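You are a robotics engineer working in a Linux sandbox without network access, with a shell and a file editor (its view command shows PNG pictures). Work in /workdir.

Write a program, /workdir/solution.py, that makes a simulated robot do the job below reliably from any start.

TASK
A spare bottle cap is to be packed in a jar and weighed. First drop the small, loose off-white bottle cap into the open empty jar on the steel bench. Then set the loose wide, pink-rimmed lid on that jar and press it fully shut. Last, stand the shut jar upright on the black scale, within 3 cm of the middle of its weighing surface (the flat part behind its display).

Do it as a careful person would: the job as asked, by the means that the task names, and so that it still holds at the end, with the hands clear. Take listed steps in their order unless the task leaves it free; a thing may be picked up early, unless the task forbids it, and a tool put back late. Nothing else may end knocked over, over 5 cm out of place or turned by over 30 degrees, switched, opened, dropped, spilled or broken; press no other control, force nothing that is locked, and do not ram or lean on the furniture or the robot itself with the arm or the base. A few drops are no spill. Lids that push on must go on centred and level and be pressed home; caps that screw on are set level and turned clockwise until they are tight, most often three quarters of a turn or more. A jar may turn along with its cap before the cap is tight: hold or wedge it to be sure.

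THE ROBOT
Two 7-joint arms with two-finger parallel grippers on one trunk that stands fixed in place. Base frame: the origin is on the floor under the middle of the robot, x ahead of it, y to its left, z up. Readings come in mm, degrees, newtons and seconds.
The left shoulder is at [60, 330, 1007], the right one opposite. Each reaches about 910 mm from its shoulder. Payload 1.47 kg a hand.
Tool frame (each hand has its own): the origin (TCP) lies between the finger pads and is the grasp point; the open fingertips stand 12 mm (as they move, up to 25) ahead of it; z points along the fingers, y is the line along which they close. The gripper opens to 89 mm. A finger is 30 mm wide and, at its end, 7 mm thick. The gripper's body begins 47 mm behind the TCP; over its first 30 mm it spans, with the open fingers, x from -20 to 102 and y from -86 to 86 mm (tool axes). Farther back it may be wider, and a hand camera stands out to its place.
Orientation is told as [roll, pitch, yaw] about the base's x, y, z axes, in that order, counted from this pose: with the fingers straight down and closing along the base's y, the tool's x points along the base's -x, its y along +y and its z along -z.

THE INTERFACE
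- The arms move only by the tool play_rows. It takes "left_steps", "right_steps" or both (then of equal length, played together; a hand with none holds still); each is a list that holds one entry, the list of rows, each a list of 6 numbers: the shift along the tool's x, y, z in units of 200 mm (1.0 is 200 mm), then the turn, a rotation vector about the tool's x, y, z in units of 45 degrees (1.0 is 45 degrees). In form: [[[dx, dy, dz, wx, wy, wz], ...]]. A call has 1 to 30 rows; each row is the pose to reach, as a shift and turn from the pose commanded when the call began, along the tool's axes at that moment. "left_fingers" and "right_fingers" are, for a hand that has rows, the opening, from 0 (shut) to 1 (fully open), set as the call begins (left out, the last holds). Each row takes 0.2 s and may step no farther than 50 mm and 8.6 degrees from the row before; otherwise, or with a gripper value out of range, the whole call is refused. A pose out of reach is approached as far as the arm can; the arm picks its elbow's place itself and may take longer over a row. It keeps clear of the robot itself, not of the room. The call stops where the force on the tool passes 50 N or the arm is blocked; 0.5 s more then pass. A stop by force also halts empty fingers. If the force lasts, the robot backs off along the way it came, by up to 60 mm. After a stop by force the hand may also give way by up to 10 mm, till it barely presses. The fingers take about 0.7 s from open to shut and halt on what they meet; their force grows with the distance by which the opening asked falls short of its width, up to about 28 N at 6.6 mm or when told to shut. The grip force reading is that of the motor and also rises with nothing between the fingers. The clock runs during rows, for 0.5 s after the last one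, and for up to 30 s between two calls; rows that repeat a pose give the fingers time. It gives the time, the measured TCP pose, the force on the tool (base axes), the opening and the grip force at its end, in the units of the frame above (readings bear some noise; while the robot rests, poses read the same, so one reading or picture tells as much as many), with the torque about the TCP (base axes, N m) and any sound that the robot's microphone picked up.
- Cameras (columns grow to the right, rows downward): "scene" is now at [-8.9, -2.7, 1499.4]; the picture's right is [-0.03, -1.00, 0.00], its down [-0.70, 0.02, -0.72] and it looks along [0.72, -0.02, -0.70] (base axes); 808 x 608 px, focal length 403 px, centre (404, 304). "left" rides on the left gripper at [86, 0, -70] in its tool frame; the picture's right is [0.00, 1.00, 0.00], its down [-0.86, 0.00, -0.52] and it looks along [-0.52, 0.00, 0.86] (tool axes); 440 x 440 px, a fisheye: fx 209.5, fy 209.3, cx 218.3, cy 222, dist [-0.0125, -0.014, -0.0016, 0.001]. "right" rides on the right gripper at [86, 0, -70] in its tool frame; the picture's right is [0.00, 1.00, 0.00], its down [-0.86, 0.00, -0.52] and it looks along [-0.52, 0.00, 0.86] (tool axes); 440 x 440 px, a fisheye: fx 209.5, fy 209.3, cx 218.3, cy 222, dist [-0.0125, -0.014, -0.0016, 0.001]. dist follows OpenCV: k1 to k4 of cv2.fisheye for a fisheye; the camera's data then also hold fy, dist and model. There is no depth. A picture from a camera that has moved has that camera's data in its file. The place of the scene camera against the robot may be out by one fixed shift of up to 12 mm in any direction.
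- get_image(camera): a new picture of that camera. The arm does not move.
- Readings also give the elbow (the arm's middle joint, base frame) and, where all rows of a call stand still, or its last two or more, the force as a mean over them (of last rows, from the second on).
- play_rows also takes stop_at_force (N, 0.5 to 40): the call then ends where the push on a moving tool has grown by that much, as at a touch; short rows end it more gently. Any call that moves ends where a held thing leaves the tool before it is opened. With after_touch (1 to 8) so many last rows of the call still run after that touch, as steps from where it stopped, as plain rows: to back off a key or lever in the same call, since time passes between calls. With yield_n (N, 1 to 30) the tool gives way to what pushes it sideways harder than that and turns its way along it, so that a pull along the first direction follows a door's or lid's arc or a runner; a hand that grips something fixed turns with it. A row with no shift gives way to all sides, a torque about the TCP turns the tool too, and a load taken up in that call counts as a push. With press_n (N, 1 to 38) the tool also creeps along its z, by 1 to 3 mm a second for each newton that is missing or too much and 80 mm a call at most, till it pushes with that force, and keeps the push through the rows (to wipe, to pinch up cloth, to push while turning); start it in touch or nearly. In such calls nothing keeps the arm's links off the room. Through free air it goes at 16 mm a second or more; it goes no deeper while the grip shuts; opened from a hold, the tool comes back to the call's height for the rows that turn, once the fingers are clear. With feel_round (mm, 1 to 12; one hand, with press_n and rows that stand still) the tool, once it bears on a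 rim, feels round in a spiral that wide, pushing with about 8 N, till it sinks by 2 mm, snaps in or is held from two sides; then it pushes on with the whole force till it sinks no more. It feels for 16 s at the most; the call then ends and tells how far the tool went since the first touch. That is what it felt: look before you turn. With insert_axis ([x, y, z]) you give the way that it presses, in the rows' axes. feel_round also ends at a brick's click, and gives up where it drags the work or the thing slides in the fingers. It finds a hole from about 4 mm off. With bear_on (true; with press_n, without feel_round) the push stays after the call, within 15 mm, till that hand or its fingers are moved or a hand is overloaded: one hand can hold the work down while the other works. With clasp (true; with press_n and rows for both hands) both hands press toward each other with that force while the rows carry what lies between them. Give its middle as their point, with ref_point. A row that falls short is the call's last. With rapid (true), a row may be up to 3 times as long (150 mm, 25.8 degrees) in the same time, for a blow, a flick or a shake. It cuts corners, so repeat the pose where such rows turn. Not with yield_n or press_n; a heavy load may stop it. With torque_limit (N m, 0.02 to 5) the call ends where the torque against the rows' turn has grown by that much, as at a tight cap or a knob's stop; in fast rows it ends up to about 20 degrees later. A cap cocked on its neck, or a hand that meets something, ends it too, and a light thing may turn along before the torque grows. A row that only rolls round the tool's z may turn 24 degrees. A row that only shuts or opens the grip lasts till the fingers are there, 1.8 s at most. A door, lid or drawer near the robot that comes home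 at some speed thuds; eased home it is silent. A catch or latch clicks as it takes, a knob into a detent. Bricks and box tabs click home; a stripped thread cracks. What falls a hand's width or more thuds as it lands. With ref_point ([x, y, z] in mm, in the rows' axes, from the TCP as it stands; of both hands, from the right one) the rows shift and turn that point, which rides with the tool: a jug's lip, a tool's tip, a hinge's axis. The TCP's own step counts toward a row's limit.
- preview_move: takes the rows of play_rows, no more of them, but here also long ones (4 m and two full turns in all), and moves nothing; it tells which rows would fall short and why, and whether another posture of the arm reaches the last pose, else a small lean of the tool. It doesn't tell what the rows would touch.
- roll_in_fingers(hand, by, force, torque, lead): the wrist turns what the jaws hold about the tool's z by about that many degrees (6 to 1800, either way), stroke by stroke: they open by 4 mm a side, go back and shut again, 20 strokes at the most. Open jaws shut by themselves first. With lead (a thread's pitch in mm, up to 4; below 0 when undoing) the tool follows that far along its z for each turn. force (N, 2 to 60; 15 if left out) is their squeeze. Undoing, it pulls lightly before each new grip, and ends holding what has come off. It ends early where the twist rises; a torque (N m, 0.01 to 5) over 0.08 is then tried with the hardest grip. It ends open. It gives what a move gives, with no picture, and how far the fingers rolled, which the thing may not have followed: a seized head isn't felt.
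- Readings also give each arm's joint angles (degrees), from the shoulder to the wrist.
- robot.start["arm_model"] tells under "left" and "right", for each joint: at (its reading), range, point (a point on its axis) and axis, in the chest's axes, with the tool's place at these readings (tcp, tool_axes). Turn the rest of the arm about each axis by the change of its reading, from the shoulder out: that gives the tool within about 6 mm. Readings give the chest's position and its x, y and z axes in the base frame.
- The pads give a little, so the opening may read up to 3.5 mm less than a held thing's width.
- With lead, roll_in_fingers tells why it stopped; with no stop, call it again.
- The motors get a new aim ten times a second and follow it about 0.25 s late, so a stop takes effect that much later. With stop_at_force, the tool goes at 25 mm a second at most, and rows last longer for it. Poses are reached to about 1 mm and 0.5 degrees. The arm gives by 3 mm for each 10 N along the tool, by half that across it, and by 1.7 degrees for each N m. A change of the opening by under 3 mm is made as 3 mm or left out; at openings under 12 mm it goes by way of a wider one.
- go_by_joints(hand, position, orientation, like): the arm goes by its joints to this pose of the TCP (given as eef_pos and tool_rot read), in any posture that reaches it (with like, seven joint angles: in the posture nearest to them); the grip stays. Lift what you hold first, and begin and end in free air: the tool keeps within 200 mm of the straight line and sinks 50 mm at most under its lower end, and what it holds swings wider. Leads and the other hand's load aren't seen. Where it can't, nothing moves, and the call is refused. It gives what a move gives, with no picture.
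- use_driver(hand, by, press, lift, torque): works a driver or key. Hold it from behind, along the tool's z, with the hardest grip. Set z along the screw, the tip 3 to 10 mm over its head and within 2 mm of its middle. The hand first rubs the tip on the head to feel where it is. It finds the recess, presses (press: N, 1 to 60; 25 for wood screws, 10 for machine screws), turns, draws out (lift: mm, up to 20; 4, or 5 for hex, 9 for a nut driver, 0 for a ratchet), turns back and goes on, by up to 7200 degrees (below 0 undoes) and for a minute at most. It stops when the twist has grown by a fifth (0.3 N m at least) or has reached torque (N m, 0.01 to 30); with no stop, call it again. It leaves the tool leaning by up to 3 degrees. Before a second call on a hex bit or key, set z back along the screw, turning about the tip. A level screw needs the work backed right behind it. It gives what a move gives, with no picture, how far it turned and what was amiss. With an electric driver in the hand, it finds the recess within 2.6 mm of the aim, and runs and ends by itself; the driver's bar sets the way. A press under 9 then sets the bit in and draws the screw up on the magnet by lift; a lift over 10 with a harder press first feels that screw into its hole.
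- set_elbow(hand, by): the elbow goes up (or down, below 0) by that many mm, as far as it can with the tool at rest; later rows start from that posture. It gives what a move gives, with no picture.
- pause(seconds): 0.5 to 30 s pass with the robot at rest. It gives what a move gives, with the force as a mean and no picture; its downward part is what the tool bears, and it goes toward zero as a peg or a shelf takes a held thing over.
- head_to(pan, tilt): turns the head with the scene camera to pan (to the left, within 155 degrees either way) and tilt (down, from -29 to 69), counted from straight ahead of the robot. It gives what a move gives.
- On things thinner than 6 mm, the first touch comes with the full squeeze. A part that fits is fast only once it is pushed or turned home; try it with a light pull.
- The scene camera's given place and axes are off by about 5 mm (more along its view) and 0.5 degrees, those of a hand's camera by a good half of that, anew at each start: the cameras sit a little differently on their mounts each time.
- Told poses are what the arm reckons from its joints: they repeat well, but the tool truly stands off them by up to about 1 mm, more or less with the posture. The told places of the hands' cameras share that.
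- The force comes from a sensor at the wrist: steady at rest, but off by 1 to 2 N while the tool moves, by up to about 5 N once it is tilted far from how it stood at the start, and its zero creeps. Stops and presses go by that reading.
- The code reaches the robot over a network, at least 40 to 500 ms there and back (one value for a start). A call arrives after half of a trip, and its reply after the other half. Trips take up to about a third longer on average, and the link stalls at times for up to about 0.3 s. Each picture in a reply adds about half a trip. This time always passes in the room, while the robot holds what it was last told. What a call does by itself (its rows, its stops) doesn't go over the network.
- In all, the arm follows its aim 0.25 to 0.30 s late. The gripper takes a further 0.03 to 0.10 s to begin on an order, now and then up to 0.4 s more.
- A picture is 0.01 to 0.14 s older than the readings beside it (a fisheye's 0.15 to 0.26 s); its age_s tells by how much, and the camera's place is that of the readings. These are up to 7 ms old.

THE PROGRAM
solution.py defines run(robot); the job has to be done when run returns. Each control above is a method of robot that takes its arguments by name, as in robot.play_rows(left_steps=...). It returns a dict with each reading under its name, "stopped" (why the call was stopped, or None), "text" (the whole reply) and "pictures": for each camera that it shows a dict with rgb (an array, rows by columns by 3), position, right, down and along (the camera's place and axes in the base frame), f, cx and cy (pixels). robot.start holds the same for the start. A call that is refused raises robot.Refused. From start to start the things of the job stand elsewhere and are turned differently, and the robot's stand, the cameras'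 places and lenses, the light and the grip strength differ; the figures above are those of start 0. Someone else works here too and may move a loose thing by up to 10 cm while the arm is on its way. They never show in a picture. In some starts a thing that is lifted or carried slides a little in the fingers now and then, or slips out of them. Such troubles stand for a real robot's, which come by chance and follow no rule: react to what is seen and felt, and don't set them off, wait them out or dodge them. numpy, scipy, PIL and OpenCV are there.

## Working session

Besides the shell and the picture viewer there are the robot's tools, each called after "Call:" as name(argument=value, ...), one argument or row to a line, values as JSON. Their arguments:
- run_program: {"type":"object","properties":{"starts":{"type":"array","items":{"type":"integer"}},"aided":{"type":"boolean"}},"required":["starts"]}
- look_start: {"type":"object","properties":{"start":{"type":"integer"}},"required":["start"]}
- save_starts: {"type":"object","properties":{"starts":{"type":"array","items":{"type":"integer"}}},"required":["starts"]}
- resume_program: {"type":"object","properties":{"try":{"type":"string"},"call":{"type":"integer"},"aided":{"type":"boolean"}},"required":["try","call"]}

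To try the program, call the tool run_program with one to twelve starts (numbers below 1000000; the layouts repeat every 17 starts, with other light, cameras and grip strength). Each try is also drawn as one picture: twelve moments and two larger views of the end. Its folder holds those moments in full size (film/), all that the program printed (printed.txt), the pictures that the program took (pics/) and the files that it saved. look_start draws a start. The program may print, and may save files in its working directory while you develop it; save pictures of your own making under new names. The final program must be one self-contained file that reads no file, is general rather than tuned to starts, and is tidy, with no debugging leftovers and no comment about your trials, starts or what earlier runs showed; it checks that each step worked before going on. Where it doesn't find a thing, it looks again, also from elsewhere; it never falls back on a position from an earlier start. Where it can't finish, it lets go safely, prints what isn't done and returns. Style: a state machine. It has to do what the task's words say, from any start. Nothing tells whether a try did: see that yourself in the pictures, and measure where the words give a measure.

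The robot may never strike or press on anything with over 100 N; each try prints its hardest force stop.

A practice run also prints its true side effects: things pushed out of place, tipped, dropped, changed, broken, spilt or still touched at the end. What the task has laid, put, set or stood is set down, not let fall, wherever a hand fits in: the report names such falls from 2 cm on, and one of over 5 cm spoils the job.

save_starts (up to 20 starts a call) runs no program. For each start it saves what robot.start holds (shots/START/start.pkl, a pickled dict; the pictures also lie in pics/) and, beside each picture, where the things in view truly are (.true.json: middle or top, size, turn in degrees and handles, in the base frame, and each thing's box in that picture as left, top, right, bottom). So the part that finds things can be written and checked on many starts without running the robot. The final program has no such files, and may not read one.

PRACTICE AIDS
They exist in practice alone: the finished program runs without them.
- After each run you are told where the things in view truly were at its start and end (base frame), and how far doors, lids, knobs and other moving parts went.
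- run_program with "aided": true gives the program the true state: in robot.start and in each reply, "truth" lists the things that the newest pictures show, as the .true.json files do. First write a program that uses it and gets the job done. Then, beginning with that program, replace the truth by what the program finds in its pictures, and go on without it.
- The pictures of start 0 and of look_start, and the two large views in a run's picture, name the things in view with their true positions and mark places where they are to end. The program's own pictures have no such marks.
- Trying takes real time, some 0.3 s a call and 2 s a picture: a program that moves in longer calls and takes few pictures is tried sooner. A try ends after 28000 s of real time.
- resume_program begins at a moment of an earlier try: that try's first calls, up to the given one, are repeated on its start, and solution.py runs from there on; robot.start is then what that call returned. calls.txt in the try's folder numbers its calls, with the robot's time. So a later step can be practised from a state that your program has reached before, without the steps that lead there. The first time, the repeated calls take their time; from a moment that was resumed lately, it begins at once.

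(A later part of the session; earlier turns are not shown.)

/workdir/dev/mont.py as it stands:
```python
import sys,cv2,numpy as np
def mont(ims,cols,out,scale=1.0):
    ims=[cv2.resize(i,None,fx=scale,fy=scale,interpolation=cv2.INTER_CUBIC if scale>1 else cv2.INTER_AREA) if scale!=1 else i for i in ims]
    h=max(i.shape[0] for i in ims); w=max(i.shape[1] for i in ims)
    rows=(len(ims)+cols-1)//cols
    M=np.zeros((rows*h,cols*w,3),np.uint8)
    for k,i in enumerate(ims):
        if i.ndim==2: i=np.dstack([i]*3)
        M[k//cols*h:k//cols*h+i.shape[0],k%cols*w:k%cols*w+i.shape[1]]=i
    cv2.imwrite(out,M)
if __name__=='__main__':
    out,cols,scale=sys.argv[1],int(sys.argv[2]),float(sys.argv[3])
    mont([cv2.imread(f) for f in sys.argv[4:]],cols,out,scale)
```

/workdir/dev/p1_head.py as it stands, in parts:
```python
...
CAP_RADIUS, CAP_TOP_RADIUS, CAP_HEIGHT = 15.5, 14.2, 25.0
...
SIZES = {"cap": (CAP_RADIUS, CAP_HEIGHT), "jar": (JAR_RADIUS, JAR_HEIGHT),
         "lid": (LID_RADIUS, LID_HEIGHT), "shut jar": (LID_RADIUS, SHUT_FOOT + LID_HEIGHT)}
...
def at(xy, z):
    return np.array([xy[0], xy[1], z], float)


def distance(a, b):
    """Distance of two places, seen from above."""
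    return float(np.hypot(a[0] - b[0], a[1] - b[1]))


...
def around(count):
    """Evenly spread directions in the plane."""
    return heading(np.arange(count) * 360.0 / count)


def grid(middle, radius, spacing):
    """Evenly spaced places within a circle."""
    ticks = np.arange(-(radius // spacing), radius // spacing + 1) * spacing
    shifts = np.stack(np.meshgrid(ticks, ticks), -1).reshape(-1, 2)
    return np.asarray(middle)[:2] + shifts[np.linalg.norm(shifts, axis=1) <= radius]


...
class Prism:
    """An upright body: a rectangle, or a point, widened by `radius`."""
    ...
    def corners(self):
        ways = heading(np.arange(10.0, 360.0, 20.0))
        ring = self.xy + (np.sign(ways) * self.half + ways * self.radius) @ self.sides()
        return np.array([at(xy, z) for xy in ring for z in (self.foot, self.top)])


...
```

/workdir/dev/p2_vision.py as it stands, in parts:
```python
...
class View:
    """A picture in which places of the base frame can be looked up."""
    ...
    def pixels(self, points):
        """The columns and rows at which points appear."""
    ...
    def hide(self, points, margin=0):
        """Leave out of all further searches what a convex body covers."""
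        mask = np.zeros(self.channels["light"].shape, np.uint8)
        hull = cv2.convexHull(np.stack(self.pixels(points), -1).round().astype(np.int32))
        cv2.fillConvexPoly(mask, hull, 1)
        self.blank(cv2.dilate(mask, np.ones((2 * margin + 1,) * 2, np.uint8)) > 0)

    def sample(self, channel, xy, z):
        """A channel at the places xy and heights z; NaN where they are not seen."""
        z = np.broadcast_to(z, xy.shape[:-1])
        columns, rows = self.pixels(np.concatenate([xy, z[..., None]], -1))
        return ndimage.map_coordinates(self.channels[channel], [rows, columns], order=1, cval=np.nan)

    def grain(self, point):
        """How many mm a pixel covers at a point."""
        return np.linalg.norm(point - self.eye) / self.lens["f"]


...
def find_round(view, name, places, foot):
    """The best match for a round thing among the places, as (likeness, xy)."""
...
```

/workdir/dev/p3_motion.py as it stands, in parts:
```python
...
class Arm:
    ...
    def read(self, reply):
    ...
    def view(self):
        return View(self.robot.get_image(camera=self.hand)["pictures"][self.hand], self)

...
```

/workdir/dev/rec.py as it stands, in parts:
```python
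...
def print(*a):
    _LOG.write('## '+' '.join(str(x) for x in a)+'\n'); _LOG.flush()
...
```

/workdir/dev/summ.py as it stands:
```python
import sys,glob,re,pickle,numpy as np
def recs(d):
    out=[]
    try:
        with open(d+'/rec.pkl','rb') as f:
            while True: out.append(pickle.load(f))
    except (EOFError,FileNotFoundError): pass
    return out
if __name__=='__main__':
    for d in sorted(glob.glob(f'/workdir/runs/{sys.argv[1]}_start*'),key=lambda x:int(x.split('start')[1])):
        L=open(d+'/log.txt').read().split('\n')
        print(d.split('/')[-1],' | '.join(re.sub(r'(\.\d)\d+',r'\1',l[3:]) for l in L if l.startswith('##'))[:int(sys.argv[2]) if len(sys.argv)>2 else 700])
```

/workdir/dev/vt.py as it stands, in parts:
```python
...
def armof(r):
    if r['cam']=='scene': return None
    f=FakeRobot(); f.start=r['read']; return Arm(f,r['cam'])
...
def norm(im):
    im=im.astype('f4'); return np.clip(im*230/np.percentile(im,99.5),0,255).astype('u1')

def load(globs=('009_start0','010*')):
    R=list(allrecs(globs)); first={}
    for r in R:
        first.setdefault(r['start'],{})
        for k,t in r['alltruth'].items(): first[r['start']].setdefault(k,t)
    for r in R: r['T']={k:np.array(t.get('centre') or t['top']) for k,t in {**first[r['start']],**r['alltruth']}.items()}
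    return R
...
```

```bash
cd /workdir; for s in 7 23; do echo == $s; grep -nE "snap|## |press_lid/push/lower|fetch_lid/lower|mount|press_lid.*PIC" runs/011_start$s/log.txt | cut -c1-150 | head -42; done
```

```text
== 7
24:   mount [ 1.4 -1.5  4.6  0.1  0.3 -0.1] 0.26 [5]
73:   mount [-0.1 -5.  -8.4  0.1  0.8  0.4] 0.24 [3]
119:## CHECK_CAP: the jar does not stay in one place
177:## CHECK_CAP: the jar does not stay in one place
229:## CHECK_CAP: the jar does not stay in one place
286:199 fetch_lid/lower t325.6 l [666.0, -61.4, 894.9] [-0.2, -11.9, 7.4] F[-0.2, -0.3, 0.8] g88.7 STOP d): the force on the tool changed by as much a
290:   mount [ 1.8 -2.8 -6.2  0.   0.7  0.2] 0.3 [3, 3]
313:## tap [ 0.5 -0.4 45.1]
317:219 press_lid/hover_over/find/look PIC left cap[676, 35, 893]t0 lid[676, 36, 929]t0 jar[676, 36, 905]t0 ale[741, 240, 889]t0
320:221 press_lid/hover_over/find/look PIC left cap[676, 35, 893]t0 lid[676, 36, 929]t0 jar[676, 36, 905]t0 ale[741, 240, 889]t0
325:225 press_lid/push/lower t361.4 l [686.8, 35.6, 959.8] [-0.1, -6.0, -7.5] F[-0.2, 0.0, 1.5] g0.0 STOP d): the force on the tool changed by as much
326:226 press_lid/push/move t362.6 l [686.6, 35.7, 966.2] [-0.1, -6.1, -7.5] F[-0.1, -0.2, 0.4] g0.0  snap
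327:227 press_lid/push/lower t366.3 l [687.2, 35.2, 959.5] [-0.1, -6.0, -7.5] F[-0.3, 0.2, 1.6] g0.0 STOP d): the force on the tool changed by as much
329:229 press_lid/push/lower t372.5 l [687.4, 35.5, 959.5] [-0.2, -6.4, -7.4] F[-0.1, 0.1, 2.3] g0.0 STOP d): the force on the tool changed by as much
331:231 press_lid/push/lower t380.0 l [688.1, 34.3, 959.5] [-0.5, -6.5, -7.4] F[-0.7, -0.4, 3.4] g0.0 STOP d): the force on the tool changed by as muc
333:233 press_lid/push/lower t383.9 l [686.4, 36.0, 959.6] [0.0, -5.9, -7.4] F[-0.3, -0.1, 1.2] g0.0 STOP ): the force on the tool changed by as much 
372:## SEAT_LID: the jar was not found near its last place
394:272 press_lid/hover_over/find/look PIC left cap[676, 34, 893]t0 lid[676, 35, 929]t0 jar[676, 35, 905]t0 ale[741, 240, 889]t0
397:274 press_lid/hover_over/find/look PIC left cap[676, 34, 893]t0 lid[676, 35, 929]t0 jar[676, 35, 905]t0 ale[741, 240, 889]t0
402:278 press_lid/push/lower t447.7 l [688.2, 34.4, 959.5] [0.1, -6.0, -7.5] F[-0.2, -0.3, 1.1] g0.0 STOP d): the force on the tool changed by as much
404:280 press_lid/push/lower t452.7 l [687.6, 35.3, 959.5] [-0.1, -6.3, -7.5] F[-0.2, -0.3, 2.7] g0.0 STOP d): the force on the tool changed by as muc
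406:282 press_lid/push/lower t459.0 l [688.5, 34.4, 959.8] [0.0, -6.5, -7.5] F[-0.2, -0.2, 2.3] g0.0 STOP d): the force on the tool changed by as much
408:284 press_lid/push/lower t466.6 l [689.3, 34.6, 959.8] [-0.2, -6.8, -7.4] F[-0.2, 0.2, 2.7] g0.0 STOP d): the force on the tool changed by as much
410:286 press_lid/push/lower t470.6 l [686.8, 35.8, 959.7] [-0.2, -6.2, -7.4] F[0.0, -0.1, 1.0] g0.0 STOP ): the force on the tool changed by as much 
449:## SEAT_LID: the jar was not found near its last place
471:325 press_lid/hover_over/find/look PIC left cap[676, 33, 893]t0 lid[677, 34, 929]t0 jar[677, 34, 905]t0 ale[741, 240, 889]t0
474:327 press_lid/hover_over/find/look PIC left cap[676, 33, 893]t0 lid[677, 34, 929]t0 jar[677, 34, 905]t0 ale[741, 240, 889]t0
479:331 press_lid/push/lower t534.3 l [688.4, 34.3, 959.6] [0.0, -6.0, -7.4] F[-0.1, -0.5, 1.3] g0.0 STOP d): the force on the tool changed by as much
481:333 press_lid/push/lower t539.4 l [688.6, 34.1, 959.6] [-0.3, -6.5, -7.4] F[-0.4, -0.3, 1.8] g0.0 STOP d): the force on the tool changed by as muc
483:335 press_lid/push/lower t545.4 l [687.6, 33.4, 959.6] [-0.3, -6.4, -7.3] F[-0.5, 0.1, 3.1] g0.0 STOP d): the force on the tool changed by as much
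485:337 press_lid/push/lower t552.9 l [690.1, 33.7, 959.4] [-0.3, -6.7, -7.3] F[0.0, 0.0, 3.3] g0.0 STOP d): the force on the tool changed by as much 
487:339 press_lid/push/lower t556.9 l [687.8, 34.8, 959.8] [-0.3, -6.1, -7.3] F[0.2, -0.3, 1.4] g0.0 STOP d): the force on the tool changed by as much
526:## SEAT_LID: the jar was not found near its last place
551:380 press_lid/hover_over/find/look PIC left cap[677, 33, 893]t0 lid[678, 35, 929]t0 jar[678, 35, 905]t0 ale[741, 240, 889]t0
554:382 press_lid/hover_over/find/look PIC left cap[677, 33, 893]t0 lid[678, 35, 929]t0 jar[678, 35, 905]t0 ale[741, 240, 889]t0
559:386 press_lid/push/lower t621.5 l [689.5, 34.1, 959.7] [0.1, -6.1, -7.4] F[0.0, -0.6, 1.4] g0.0 STOP d): the force on the tool changed by as much 
561:388 press_lid/push/lower t626.5 l [689.4, 34.1, 959.6] [0.1, -6.1, -7.4] F[-0.2, -0.3, 1.7] g0.0 STOP d): the force on the tool changed by as much
563:390 press_lid/push/lower t632.7 l [689.5, 35.1, 959.5] [0.1, -6.3, -7.4] F[-0.6, -0.7, 3.1] g0.0 STOP d): the force on the tool changed by as much
565:392 press_lid/push/lower t640.2 l [690.5, 34.8, 959.6] [-0.1, -6.5, -7.3] F[0.3, -0.8, 3.3] g0.0 STOP d): the force on the tool changed by as much
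567:394 press_lid/push/lower t644.1 l [689.2, 34.9, 959.6] [-0.2, -6.0, -7.2] F[0.0, -0.5, 1.2] g0.0 STOP ): the force on the tool changed by as much 
606:## SEAT_LID: the jar was not found near its last place
628:433 press_lid/hover_over/find/look PIC left cap[677, 33, 893]t0 lid[678, 36, 929]t0 jar[678, 36, 905]t0 ale[741, 240, 889]t0
== 23
24:   mount [ 1.2 -2.5  8.2 -0.2 -0.  -0.1] 0.19 [5]
58:## FETCH_CAP: the cap does not stay in one place
101:## FETCH_CAP: the cap does not stay in one place
147:## FETCH_CAP: the cap does not stay in one place
189:## FETCH_CAP: the cap does not stay in one place
232:## FETCH_CAP: the cap does not stay in one place
275:## FETCH_CAP: the cap does not stay in one place
335:235 fetch_lid/lower t377.7 r [629.9, -143.1, 893.1] [0.1, 0.0, -43.6] F[-0.1, 0.3, 1.1] g88.3 STOP nd): the force on the tool changed by as much a
339:   mount [ 0.9 -2.1  7.4 -0.2  0.1 -0.1] 0.2 [5, 3]
357:## tap [ 0.6 -0.9 48.6]
363:## tap [ 0.1  0.4 44.1]
367:256 press_lid/hover_over/find/look PIC right cap[588, -39, 893]t0 lid[590, -49, 929]t0 jar[591, -49, 905]t0 ale[698, 157, 889]t0
370:258 press_lid/hover_over/find/look PIC right cap[588, -39, 893]t0 lid[590, -49, 929]t0 jar[591, -49, 905]t0 ale[698, 157, 889]t0
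375:262 press_lid/push/lower t411.7 r [590.7, -48.8, 959.2] [-0.1, 0.1, 9.9] F[0.2, 0.0, 1.1] g0.0 STOP d): the force on the tool changed by as much a
376:263 press_lid/push/move t412.9 r [590.6, -47.6, 964.5] [-0.1, 0.1, 9.9] F[-0.1, 0.2, 0.2] g0.0  snap
377:264 press_lid/push/lower t416.2 r [591.4, -47.4, 959.1] [-0.1, 0.1, 9.9] F[0.1, -0.1, 1.7] g0.0 STOP nd): the force on the tool changed by as much
379:266 press_lid/push/lower t421.6 r [591.3, -48.9, 959.2] [0.2, 0.0, 9.9] F[-0.1, 0.1, 2.9] g0.0 STOP nd): the force on the tool changed by as much 
381:268 press_lid/push/lower t427.9 r [592.3, -47.0, 959.2] [0.1, -0.7, 9.8] F[-0.4, 0.0, 2.4] g0.0 STOP nd): the force on the tool changed by as much
383:270 press_lid/push/lower t431.2 r [590.8, -48.2, 959.3] [0.1, -0.7, 9.8] F[0.3, 0.4, 0.8] g0.0 STOP d): the force on the tool changed by as much a
422:## SEAT_LID: the jar was not found near its last place
444:309 press_lid/hover_over/find/look PIC right cap[592, -37, 893]t0 lid[594, -47, 929]t0 jar[595, -47, 905]t0 ale[698, 157, 889]t0
447:311 press_lid/hover_over/find/look PIC right cap[592, -37, 893]t0 lid[594, -47, 929]t0 jar[595, -47, 905]t0 ale[698, 157, 889]t0
452:315 press_lid/push/lower t498.8 r [594.5, -47.1, 959.2] [0.1, 0.0, 9.9] F[0.0, 0.5, 0.9] g0.0 STOP nd): the force on the tool changed by as much a
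454:317 press_lid/push/lower t503.4 r [595.0, -46.6, 959.0] [0.1, 0.0, 9.9] F[-0.3, 0.1, 1.9] g0.0 STOP nd): the force on the tool changed by as much 
456:319 press_lid/push/lower t508.9 r [594.8, -46.8, 958.9] [0.3, -0.5, 9.9] F[-0.3, 0.2, 2.8] g0.0 STOP nd): the force on the tool changed by as much
458:321 press_lid/push/lower t515.5 r [596.0, -46.2, 959.0] [0.2, -0.6, 9.9] F[-1.4, 0.1, 3.5] g0.0 STOP nd): the force on the tool changed by as much
460:323 press_lid/push/lower t519.1 r [594.3, -47.2, 959.4] [0.2, -0.7, 9.9] F[0.1, 0.3, 0.9] g0.0 STOP d): the force on the tool changed by as much a
499:## SEAT_LID: the jar was not found near its last place
521:362 press_lid/hover_over/find/look PIC right cap[595, -35, 893]t0 lid[597, -45, 929]t0 jar[598, -45, 905]t0 ale[698, 157, 889]t0
524:364 press_lid/hover_over/find/look PIC right cap[595, -35, 893]t0 lid[597, -45, 929]t0 jar[598, -45, 905]t0 ale[698, 157, 889]t0
529:368 press_lid/push/lower t586.7 r [597.9, -45.3, 959.3] [0.1, 0.0, 9.8] F[0.4, -0.1, 0.9] g0.0 STOP d): the force on the tool changed by as much a
531:370 press_lid/push/lower t591.4 r [597.8, -44.9, 959.2] [0.2, -0.4, 9.8] F[0.5, 0.2, 1.5] g0.0 STOP nd): the force on the tool changed by as much 
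533:372 press_lid/push/lower t596.9 r [597.8, -44.8, 959.2] [0.1, -0.5, 9.8] F[0.4, 0.1, 2.4] g0.0 STOP nd): the force on the tool changed by as much 
535:374 press_lid/push/lower t603.5 r [599.2, -44.4, 959.3] [0.0, -0.8, 9.8] F[0.2, 0.4, 2.2] g0.0 STOP nd): the force on the tool changed by as much 
537:376 press_lid/push/lower t607.1 r [597.4, -45.5, 959.4] [0.0, -0.8, 9.8] F[0.6, 0.7, 0.9] g0.0 STOP d): the force on the tool changed by as much a
576:## SEAT_LID: the jar was not found near its last place
601:417 press_lid/hover_over/find/look PIC right cap[598, -34, 893]t0 lid[600, -44, 929]t0 jar[600, -44, 905]t0 ale[698, 157, 889]t0
604:419 press_lid/hover_over/find/look PIC right cap[598, -34, 893]t0 lid[600, -44, 929]t0 jar[600, -44, 905]t0 ale[698, 157, 889]t0
609:423 press_lid/push/lower t675.9 r [600.3, -43.1, 959.2] [-0.1, 0.0, 9.8] F[0.5, 0.7, 0.8] g0.0 STOP nd): the force on the tool changed by as much 
611:425 press_lid/push/lower t680.5 r [599.9, -43.4, 959.1] [0.1, -0.4, 9.8] F[-0.1, 0.1, 2.1] g0.0 STOP nd): the force on the tool changed by as much
613:427 press_lid/push/lower t686.0 r [600.1, -43.0, 959.3] [0.5, -0.5, 9.8] F[0.6, 1.2, 1.8] g0.0 STOP nd): the force on the tool changed by as much 
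615:429 press_lid/push/lower t692.6 r [600.6, -43.4, 959.0] [0.5, -0.4, 9.8] F[-0.1, 0.1, 2.4] g0.0 STOP nd): the force on the tool changed by as much
```

```bash
cd /workdir; python3 - <<'E'
import sys,cv2,numpy as np
sys.path.insert(0,'dev')
from summ import recs
from mont import mont
R=recs('runs/011_start0')
ims=[]
for r in R:
    if r['n'] in (8,13,21,23,25,74,81,89,98,109,131,133):
        im=cv2.cvtColor(r['pic']['rgb'],cv2.COLOR_RGB2BGR).copy()
        cv2.putText(im,f"{r['n']} "+r['tag'].split('/')[0],(4,430),0,0.6,(0,255,255),1); ims.append(im)
mont(ims,4,'pics/show.png',0.9)
E
```

```text
(no output)
```

View /workdir/pics/show.png

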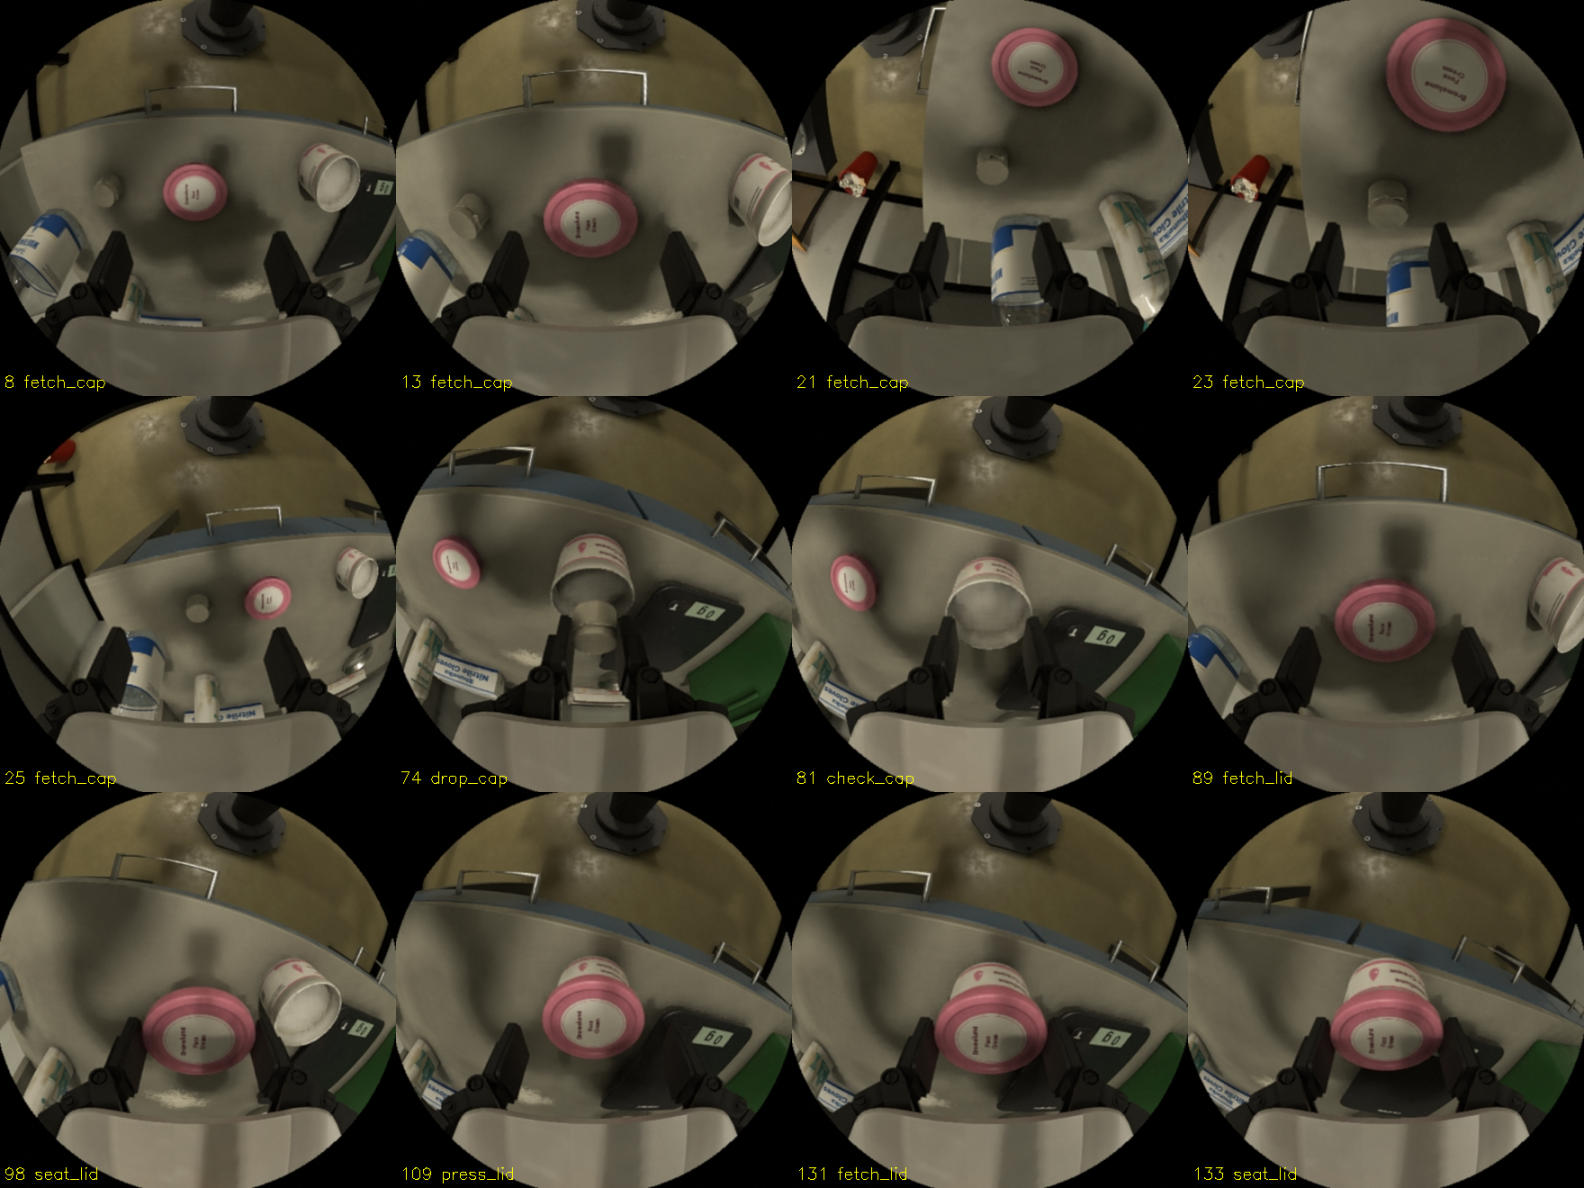

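```bash
cd /workdir; cat > dev/capdata.py <<'E'
exec(open('/workdir/dev/vt.py').read())
def capviews(globs):
    R=load(globs); out=[]
    mounts={}
    for r in R:
        if r.get('mount') is not None: mounts[r['start'],r['cam']]=r['mount']
    for r in R:
        if r['cam']=='scene' or 'aloe gel cap' not in r['truth']: continue
        c=np.array(r['truth']['aloe gel cap']['centre'],float); j=r['T']['used cream jar']
        if abs(c[2]-889)>1.5 or distance(c,j)<35: continue
        a=armof(r)
        if a.gap<35 and distance(a.place,c)<30: continue
        a.mount=mounts.get((r['start'],r['cam']),np.zeros(6))
        r['arm']=a; r['c']=c; out.append(r)
    return out
E
python3 - <<'E'
exec(open('/workdir/dev/capdata.py').read())
R=capviews(('011*',))
print(len(R))
ims=[];seen=set()
for r in R:
    a=r['arm']; key=(r['start'],tuple((a.place/12).round()),round(a.gap/10))
    if key in seen: continue
    seen.add(key)
    v=View(r['pic'],a); c=r['c']
    s,xy=find_round(v,'cap',grid(c,6,2.),880.)
    if np.isnan(v.sample('light',c[None,:2],905.))[0]: continue
    col,row=v.pixels(at(c,892)); k=int(45/v.grain(c))
    im=cv2.getRectSubPix(cv2.cvtColor(r['pic']['rgb'],cv2.COLOR_RGB2BGR),(2*k,2*k),(float(col),float(row)))
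    im=cv2.resize(norm(im),(180,180),interpolation=cv2.INTER_CUBIC)
    cv2.putText(im,f"{r['start'][9:]}/{r['n']} {s:.2f} {distance(xy,c):.1f}",(2,14),0,0.5,(0,255,255),1); ims.append(im)
mont(ims,8,'pics/show.png',1.0); print(len(ims))
E
```

```text
117
29
```

View /workdir/pics/show.png

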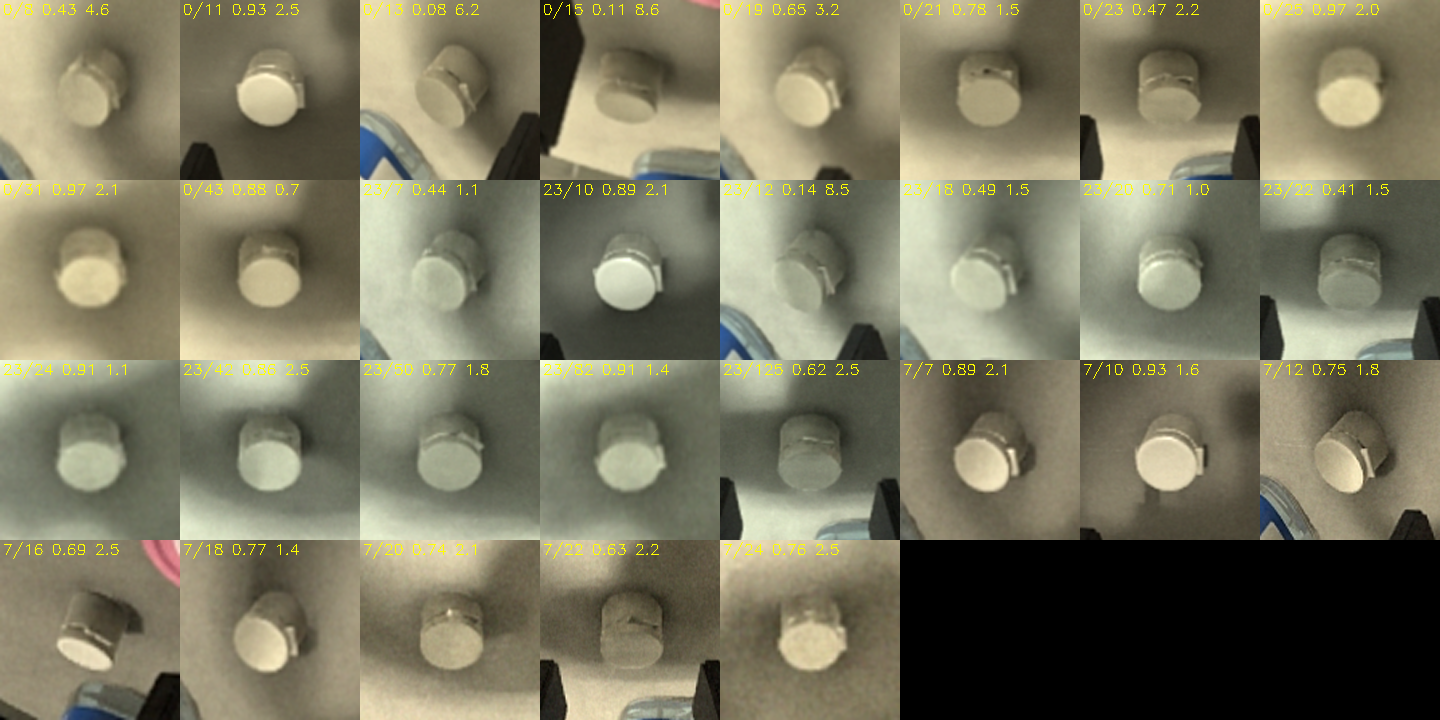

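```bash
cd /workdir; nproc; cat > dev/captest.py <<'E'
exec(open('/workdir/dev/capdata.py').read())
from multiprocessing import Pool
def edges(view,places,foot,c=0.03,k=1.2,least=1.2,side=True):
    places=places[:,None]; ways=around(24)
    reach=max(least,k*view.grain(at(places.mean(axis=(0,1)),foot)))
    def votes(xy,z,out,along,rise):
        across=view.sample('light',xy+reach*out,z)-view.sample('light',xy-reach*out,z)
        al=view.sample('light',xy+reach*along,z+rise)-view.sample('light',xy-reach*along,z-rise)
        return (across**2-al**2)/(across**2+al**2+c*c)
    top=votes(places+CAP_TOP_RADIUS*ways,foot+CAP_HEIGHT,ways,ways[:,::-1]*[-1,1],0.)
    to=view.eye[:2]-places; to/=np.linalg.norm(to,axis=-1,keepdims=True); p=to[...,::-1]*[-1,1]*np.repeat([-1,1],4)[:,None]
    sd=votes(places+14.8*p,foot+np.tile([4,9,14,19.],2),p,0*p,reach*1.5)
    facing=np.sum((view.eye[:2]-places)*ways,-1)>CAP_TOP_RADIUS
    bot=votes(places+14.8*ways,foot+np.where(facing,0,CAP_HEIGHT),ways,ways[:,::-1]*[-1,1],0.)
    def m(v,need=.7): return np.nansum(v,-1)/np.maximum(np.sum(~np.isnan(v),-1),need*v.shape[-1])
    return m(top),m(sd),m(bot)
VAR={
 'old':lambda v,p,f:OLD(v,'cap',p,f),
 'top':lambda v,p,f:edges(v,p,f)[0],
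 'top+bot':lambda v,p,f:np.dot([.5,0,.5],edges(v,p,f)),
 'all':lambda v,p,f:np.dot([.55,.2,.25],edges(v,p,f)),
 'all.015':lambda v,p,f:np.dot([.55,.2,.25],edges(v,p,f,c=.015)),
 'all.05':lambda v,p,f:np.dot([.55,.2,.25],edges(v,p,f,c=.05)),
 'mix':lambda v,p,f:.65*np.dot([.55,.2,.25],edges(v,p,f))+.35*np.maximum(OLD(v,'cap',p,f),0),
}
OLD=likeness
R=[];seen=set()
for r in capviews(('009*','010*','011*')):
    a=r['arm']; key=(r['start'],tuple((a.place/12).round()),round(a.gap/10))
    if key not in seen: seen.add(key); R.append(r)
def job(i):
    global likeness
    r=R[i]; v=View(r['pic'],r['arm']); c=r['c']; T=r['T']
    for n,k in (('lid','lid'),('jar','used cream jar')):
        if k in T:
            rad,h=SIZES[n]; v.hide(Prism(T[k][:2],rad+2,T[k][2]-h/2,T[k][2]+h/2).corners())
    if np.isnan(v.sample('light',c[None,:2]+around(8)*10,905.)).mean()>.3: return None
    P=grid(c,135,2.); P=P[(np.linalg.norm(P-c[:2],axis=1)>22)]; P=P[~np.isnan(v.sample('light',P,905.))]
    out={}
    for n,f in VAR.items():
        likeness=lambda v,name,p,foot:f(v,p,foot)
        s,xy=find_round(v,'cap',grid(c,8,2.),880.); s2,xy2=find_round(v,'cap',P,880.)
        out[n]=(s,distance(xy,c),s2,xy2-c[:2])
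    return r['start'],r['n'],v.grain(c),out
if __name__=='__main__':
    res=[x for x in Pool(4).map(job,range(len(R))) if x]
    pickle.dump(res,open('/tmp/capres.pkl','wb'))
    np.set_printoptions(precision=2)
    print(len(res))
    for n in VAR:
        t=np.array([x[3][n][0] for x in res]); f=np.array([x[3][n][2] for x in res]); d=np.array([x[3][n][1] for x in res])
        print(n,'true',np.percentile(t,[0,3,10,25,50]),'false',np.percentile(f,[50,90,97,100]),'margin',np.percentile(t-f,[0,3,10,50]),'err',np.percentile(d,[50,90,100]))
E
time python3 dev/captest.py
```

```text
2
66
old true [0.08 0.14 0.48 0.75 0.85] false [0.51 0.61 0.62 0.67] margin [-0.42 -0.38 -0.01  0.33] err [ 2.98  6.65 10.61]
top true [0.54 0.62 0.72 0.85 0.93] false [0.63 0.72 0.74 0.78] margin [-0.19 -0.11  0.06  0.29] err [2.6  5.93 9.01]
top+bot true [0.47 0.53 0.66 0.8  0.86] false [0.55 0.64 0.71 0.74] margin [-0.23 -0.06  0.1   0.29] err [2.52 6.44 9.34]
all true [0.42 0.56 0.65 0.77 0.85] false [0.58 0.69 0.74 0.76] margin [-0.31 -0.09  0.1   0.23] err [2.52 6.11 8.5 ]
all.015 true [0.46 0.59 0.67 0.79 0.85] false [0.65 0.77 0.79 0.84] margin [-0.34 -0.12  0.04  0.18] err [2.5  6.11 8.32]
all.05 true [0.37 0.51 0.61 0.74 0.82] false [0.51 0.59 0.64 0.7 ] margin [-0.26 -0.06  0.13  0.31] err [2.5  5.89 8.5 ]
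mix true [0.27 0.46 0.6  0.74 0.84] false [0.43 0.5  0.51 0.52] margin [-0.24 -0.01  0.16  0.4 ] err [2.55 6.22 8.54]
real	0m47.570s
user	1m17.451s
sys	0m15.290s
```

```bash
cd /workdir; cat > /tmp/v.py <<'E'
exec(open('/workdir/dev/capdata.py').read())
res=pickle.load(open('/tmp/capres.pkl','rb'))
R={(r['start'],r['n']):r for r in capviews(('009*','010*','011*'))}
ims=[]
def crop(r,xy,txt):
    v=View(r['pic'],r['arm']); col,row=v.pixels(at(xy,905)); k=int(45/v.grain(at(xy,900)))
    im=cv2.getRectSubPix(cv2.cvtColor(r['pic']['rgb'],cv2.COLOR_RGB2BGR),(2*k,2*k),(float(col),float(row)))
    im=cv2.resize(norm(im),(160,160),interpolation=cv2.INTER_CUBIC)
    cv2.putText(im,txt,(2,12),0,0.42,(0,255,255),1); ims.append(im)
n='all'
for x in sorted(res,key=lambda x:-x[3][n][2])[:16]:
    r=R[x[0],x[1]]; crop(r,r['c'][:2]+x[3][n][3],f"{x[0][9:]}/{x[1]} {x[3][n][2]:.2f} {x[3][n][3].round()}")
for x in sorted(res,key=lambda x:x[3][n][0])[:16]:
    r=R[x[0],x[1]]; crop(r,r['c'][:2],f"{x[0][9:]}/{x[1]} {x[3][n][0]:.2f} e{x[3][n][1]:.1f} g{x[2]:.1f}")
mont(ims,8,'pics/show.png',1.0)
E
python3 /tmp/v.py
```

```text
(no output)
```

View /workdir/pics/show.png

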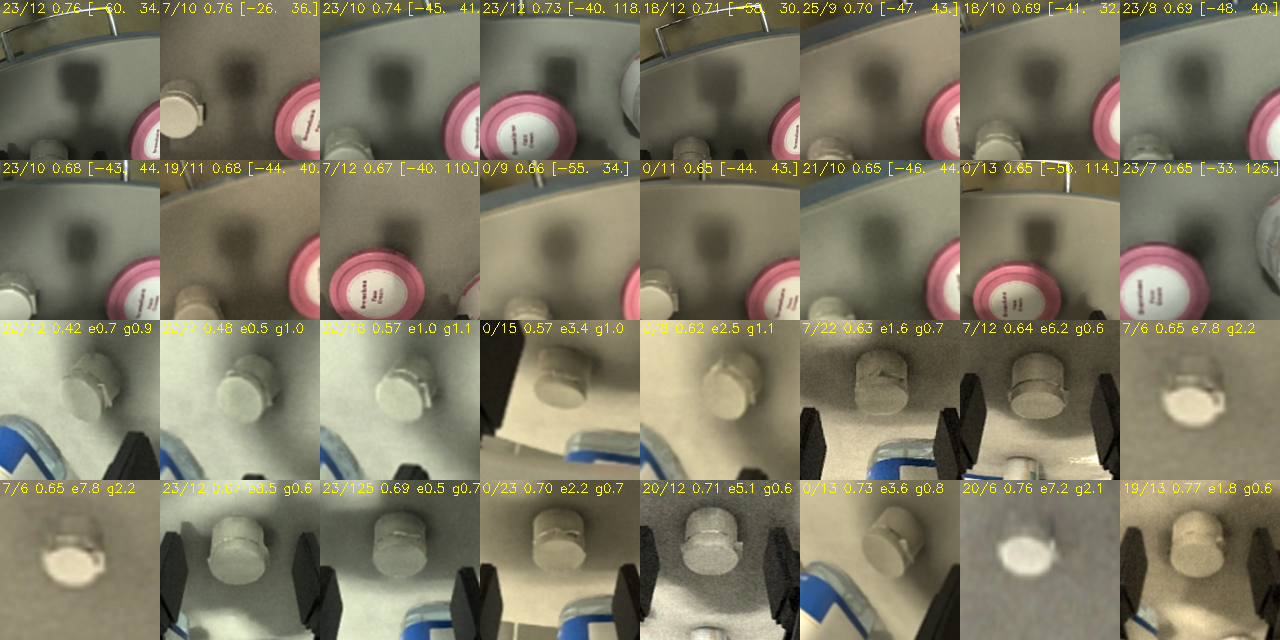

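```bash
cd /workdir; python3 - <<'E'
import re
s=open('dev/captest.py').read()
s=s.replace("side=True):","ch='light'):").replace("view.sample('light',xy","view.sample(ch,xy")
a=s.index("VAR={"); b=s.index("OLD=likeness")
s=s[:a]+'''W=[.55,.2,.25]
VAR={
 'd2':lambda v,p,f:np.dot(W,edges(v,p,f,ch='d2',c=.02)),
 'd3':lambda v,p,f:np.dot(W,edges(v,p,f,ch='d3',c=.03)),
 'd3c.02':lambda v,p,f:np.dot(W,edges(v,p,f,ch='d3',c=.02)),
 'd3top':lambda v,p,f:np.dot([1,0,0],edges(v,p,f,ch='d3',c=.03)),
 'd3tb':lambda v,p,f:np.dot([.6,0,.4],edges(v,p,f,ch='d3',c=.03)),
 'd5':lambda v,p,f:np.dot(W,edges(v,p,f,ch='d5',c=.03)),
 'mix3':lambda v,p,f:.65*np.dot(W,edges(v,p,f,ch='d3'))+.35*np.maximum(OLD(v,'cap',p,f),0),
 'mix3tb':lambda v,p,f:.7*np.dot([.6,0,.4],edges(v,p,f,ch='d3',c=.02))+.3*np.maximum(OLD(v,'cap',p,f),0),
}
'''+s[b:]
s=s.replace("    for n,k in (('lid'","    L=View(r['pic']).channels['light']\n    for q in (2,3,5): v.channels[f'd{q}']=v.channels['light']-cv2.GaussianBlur(L,(0,0),q)\n    for n,k in (('lid'")
open('dev/captest.py','w').write(s)
E
time python3 dev/captest.py
```

```text
66
d2 true [0.48 0.53 0.58 0.64 0.72] false [0.44 0.51 0.54 0.56] margin [-0.01  0.03  0.12  0.26] err [2.37 6.32 8.02]
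d3 true [0.44 0.54 0.6  0.66 0.73] false [0.46 0.52 0.54 0.56] margin [-0.02  0.05  0.14  0.27] err [2.31 5.94 7.91]
d3c.02 true [0.48 0.56 0.63 0.7  0.74] false [0.48 0.55 0.57 0.6 ] margin [-0.02  0.03  0.15  0.26] err [2.5  5.94 7.91]
d3top true [0.54 0.62 0.68 0.75 0.82] false [0.52 0.63 0.69 0.76] margin [-0.05  0.05  0.12  0.29] err [2.92 6.29 8.14]
d3tb true [0.52 0.57 0.63 0.72 0.78] false [0.43 0.55 0.57 0.6 ] margin [0.07 0.1  0.17 0.36] err [2.52 5.59 8.28]
d5 true [0.47 0.56 0.62 0.73 0.79] false [0.48 0.54 0.56 0.57] margin [-0.01  0.06  0.18  0.32] err [2.31 5.83 8.86]
mix3 true [0.3  0.45 0.58 0.69 0.77] false [0.32 0.39 0.42 0.46] margin [-0.03  0.12  0.22  0.45] err [2.5  5.77 8.86]
mix3tb true [0.41 0.52 0.59 0.75 0.81] false [0.33 0.43 0.44 0.48] margin [0.09 0.15 0.24 0.46] err [2.52 5.59 9.01]/workdir/dev/captest.py:11: RuntimeWarning: invalid value encountered in divide
  to=view.eye[:2]-places; to/=np.linalg.norm(to,axis=-1,keepdims=True); p=to[...,::-1]*[-1,1]*np.repeat([-1,1],4)[:,None]

real	0m57.347s
user	1m34.791s
sys	0m16.789s
```

```bash
cd /workdir; sed -n '25,30p;48,119p' runs/011_start7/log.txt | sed -E 's/ F\[[^]]*\]//; s/ale\[[^]]*\]t0//; s/cap\[[0-9, -]*\]t0 //' | cut -c1-170
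```

```text
17 fetch_cap/take_arm/calibrate/look_from/go t31.4 r [645.6, -61.8, 999.3] [0.0, 0.2, 4.0] g88.7  
18 fetch_cap/take_arm/calibrate/look_from/look PIC right lid[673, -60, 885]t0 jar[676, 37, 905]t0 
   saw cap[ 664. -161.] jar[677.2  37.5] lid[673.7 -59.6]h-0.0t0.3 missed [] l0.85 l0.12 j0.53 c0.77
19 fetch_cap/hover_over/go t35.8 r [661.5, -155.9, 994.2] [0.2, -15.0, -69.4] g58.0  
20 fetch_cap/hover_over/find/look PIC right lid[673, -60, 885]t0 jar[676, 37, 905]t0 
   saw cap[ 663.5 -162. ] lid[674.  -59.7]h-0.0t0.6 missed ['jar'] l0.91 l0.11 j0.17 c0.74
   saw lid[674.2 -59.6]h-0.3t0.4 missed ['jar'] l0.91 l0.13 j0.29
34 drop_cap/sight_jar/carry/go t59.2 r [688.7, -35.4, 978.1] [-0.2, -15.1, 12.9] g28.7  
35 drop_cap/sight_jar/look PIC right lid[673, -60, 885]t0 jar[676, 37, 905]t0 
   saw jar[677.2  38.2] lid[674.2 -59.6]h0.2t0.1 missed [] l0.90 l0.13 j0.54
36 drop_cap/carry/go t61.8 r [672.1, 36.6, 977.5] [-0.2, -15.1, 12.9] g28.7  
37 drop_cap/look PIC right lid[673, -60, 885]t0 jar[676, 37, 905]t0 
   saw lid[674.7 -60. ]h-0.5t0.5 missed ['jar'] l0.87 l0.15 j0.21
38 drop_cap/lower t65.4 r [672.2, 37.3, 959.1] [-0.2, -15.1, 12.8] g28.7  
39 drop_cap/set_gap t66.6 r [672.2, 37.2, 959.6] [-0.2, -15.1, 12.8] g44.1  
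40 drop_cap/rise/move t68.0 r [672.1, 37.5, 984.5] [-0.2, -15.0, 12.9] g44.1  
41 check_cap/take_arm/enter/leave/go t72.1 r [420.4, 38.0, 1141.0] [-0.1, 0.1, 15.4] g44.1  
42 check_cap/take_arm/enter/leave/park t75.7 r [330.8, -400.7, 1200.3] [0.0, -0.1, -39.7] g44.1  
43 check_cap/take_arm/enter/leave/park t76.8 r [330.1, -400.3, 1200.2] [-0.1, -0.1, -40.2] g44.1  
44 check_cap/take_arm/enter/move t79.9 l [419.3, 37.5, 1138.2] [0.2, 0.0, -8.9] g88.7  
45 check_cap/take_arm/calibrate/look_from/go t83.8 l [649.9, -54.4, 994.2] [0.0, -11.9, -12.5] g88.7  
46 check_cap/take_arm/calibrate/look_from/look PIC left lid[673, -60, 885]t0 jar[676, 37, 905]t0 
   saw jar[679.   31.1] lid[678.3 -64.5]h-2.4t0.3 missed ['cap'] l0.83 l0.09 j0.39 c0.36
47 check_cap/take_arm/calibrate/find/look PIC left lid[673, -60, 885]t0 jar[676, 37, 905]t0 
   saw jar[678.8  31.2] lid[678.6 -64.5]h-2.7t0.9 missed ['cap'] l0.84 l0.10 j0.35 c0.38
48 check_cap/take_arm/calibrate/look_from/go t87.3 l [693.8, 3.8, 951.5] [0.0, -9.0, -12.6] g88.7  
49 check_cap/take_arm/calibrate/look_from/look PIC left lid[673, -60, 885]t0 jar[676, 37, 905]t0 
   saw jar[679.2  33.3] lid[678.2 -63.4]h-2.0t0.6 missed ['cap'] l0.87 l0.10 j0.43 c0.39
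50 check_cap/take_arm/calibrate/look_from/go t90.1 l [677.0, -64.1, 952.1] [0.1, -15.0, -12.5] g88.7  
51 check_cap/take_arm/calibrate/look_from/look PIC left lid[673, -60, 885]t0 jar[676, 37, 905]t0 
   saw lid[678.6 -63.6]h-1.9t0.5 missed ['cap', 'jar'] l0.87 l0.13 j0.32 c0.39
   mount [-0.1 -5.  -8.4  0.1  0.8  0.4] 0.24 [3]
52 check_cap/take_arm/calibrate/look_from/go t92.3 l [654.2, -58.3, 993.5] [0.0, -12.0, -12.5] g88.7  
53 check_cap/take_arm/calibrate/look_from/look PIC left lid[673, -60, 885]t0 jar[676, 37, 905]t0 
   saw lid[669.6 -59.5]h0.5t0.5 missed ['cap', 'jar'] l0.85 l0.09 j0.21 c0.39
54 check_cap/hover_over/go t94.9 l [677.6, 33.7, 1004.3] [0.1, -6.0, -7.8] g43.5  
55 check_cap/hover_over/find/look PIC left lid[673, -60, 885]t0 jar[676, 37, 905]t0 
   saw jar[673.   37.1] lid[669.6 -59.4]h-0.8t0.1 missed ['cap'] l0.82 l0.08 j0.57 c0.42
56 check_cap/hover_over/go t97.2 l [671.0, 37.2, 968.2] [0.2, -6.0, -7.8] g43.5  
57 check_cap/hover_over/find/look PIC left lid[673, -60, 885]t0 jar[676, 37, 905]t0 
   saw lid[669.4 -59.7]h-0.3t0.5 missed ['cap', 'jar'] l0.83 l0.11 j0.26 c0.47
58 check_cap/hover_over/find/look_from/go t100.2 l [613.3, 43.5, 1030.2] [0.0, -0.1, -5.5] g88.7  
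59 check_cap/hover_over/find/look_from/look PIC left lid[673, -60, 885]t0 jar[676, 37, 905]t0 
   saw lid[669.4 -60.2]h-0.3~ missed ['cap', 'jar'] l0.78 j0.23 c0.33
60 check_cap/hover_over/find/look_from/go t103.2 l [683.8, -35.3, 1029.4] [-0.1, -26.9, 24.4] g88.7  
61 check_cap/hover_over/find/look_from/look PIC left lid[999, -60, 1248]t0 jar[676, 37, 905]t0 
   saw lid[669.7 -61.3]h-0.7t0.2 missed ['cap', 'jar'] l0.88 l0.10 j0.39 c0.37
62 check_cap/hover_over/find/look_from/go t106.3 l [659.7, 108.9, 1029.7] [-0.3, 0.1, -5.7] g88.7  
63 check_cap/hover_over/find/look_from/look PIC left lid[673, -60, 885]t0 jar[676, 37, 905]t0 
   saw jar[672.5  37. ] lid[669.2 -59.3]h-0.7~ missed ['cap'] l0.77 j0.45 c0.32
64 check_cap/hover_over/go t108.8 l [671.3, 36.9, 1018.6] [0.1, -6.0, -7.6] g44.1  
65 check_cap/hover_over/find/look PIC left lid[673, -60, 885]t0 jar[676, 37, 905]t0 
   saw jar[672.9  37.5] lid[669.6 -59.2]h-1.0t0.5 missed ['cap'] l0.82 l0.08 j0.54 c0.41
66 check_cap/hover_over/go t111.1 l [671.7, 37.6, 967.3] [0.1, -6.0, -7.6] g44.1  
67 check_cap/hover_over/find/look PIC left lid[673, -60, 885]t0 jar[676, 37, 905]t0 
   saw lid[669.5 -59.4]h-0.1t0.3 missed ['cap', 'jar'] l0.83 l0.11 j0.26 c0.45
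68 check_cap/hover_over/find/look_from/go t114.1 l [613.2, 43.5, 1030.6] [0.0, -0.2, -5.5] g88.4  
69 check_cap/hover_over/find/look_from/look PIC left lid[673, -60, 885]t0 jar[676, 37, 905]t0 
   saw lid[669.5 -59.9]h-0.1~ missed ['cap', 'jar'] l0.79 j0.20 c0.34
70 check_cap/hover_over/find/look_from/go t117.2 l [683.7, -34.6, 1028.9] [0.0, -26.8, 24.3] g88.4  
71 check_cap/hover_over/find/look_from/look PIC left lid[999, -60, 1248]t0 jar[676, 37, 905]t0 
   saw jar[672.1  34.9] lid[669.4 -61.2]h-0.4t0.0 missed ['cap'] l0.87 l0.11 j0.44 c0.34
72 check_cap/hover_over/go t120.3 l [669.9, 35.9, 1019.2] [-0.2, -6.0, -7.5] g43.5  
73 check_cap/hover_over/find/look PIC left lid[673, -60, 885]t0 jar[676, 37, 905]t0 
   saw jar[673.   37.5] lid[669.6 -59. ]h-0.5t0.1 missed ['cap'] l0.82 l0.08 j0.51 c0.37
74 check_cap/hover_over/go t122.5 l [671.0, 37.7, 967.4] [-0.1, -6.0, -7.5] g43.5  
75 check_cap/hover_over/find/look PIC left lid[673, -60, 885]t0 jar[676, 37, 905]t0 
   saw lid[669.3 -59.2]h0.1t0.2 missed ['cap', 'jar'] l0.82 l0.11 j0.24 c0.46
76 check_cap/hover_over/find/look_from/go t125.5 l [613.5, 43.3, 1030.3] [0.1, -0.1, -5.3] g88.4  
77 check_cap/hover_over/find/look_from/look PIC left lid[673, -60, 885]t0 jar[676, 37, 905]t0 
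   saw lid[668.8 -59.2]h0.1~ missed ['cap', 'jar'] l0.79 j0.19 c0.33
78 check_cap/hover_over/find/look_from/go t128.5 l [683.9, -34.5, 1029.5] [0.1, -26.8, 24.3] g88.4  
79 check_cap/hover_over/find/look_from/look PIC left lid[999, -60, 1248]t0 jar[676, 37, 905]t0 
   saw jar[672.3  35.2] lid[669.6 -61.2]h-0.4t0.4 missed ['cap'] l0.87 l0.09 j0.45 c0.35
80 check_cap/hover_over/go t131.6 l [670.6, 35.3, 1019.3] [0.1, -6.0, -7.7] g43.5  
81 check_cap/hover_over/find/look PIC left lid[673, -60, 885]t0 jar[676, 37, 905]t0 
   saw jar[672.9  37.1] lid[669.3 -59.3]h-0.5t0.6 missed ['cap'] l0.82 l0.08 j0.54 c0.36
## CHECK_CAP: the jar does not stay in one place
```

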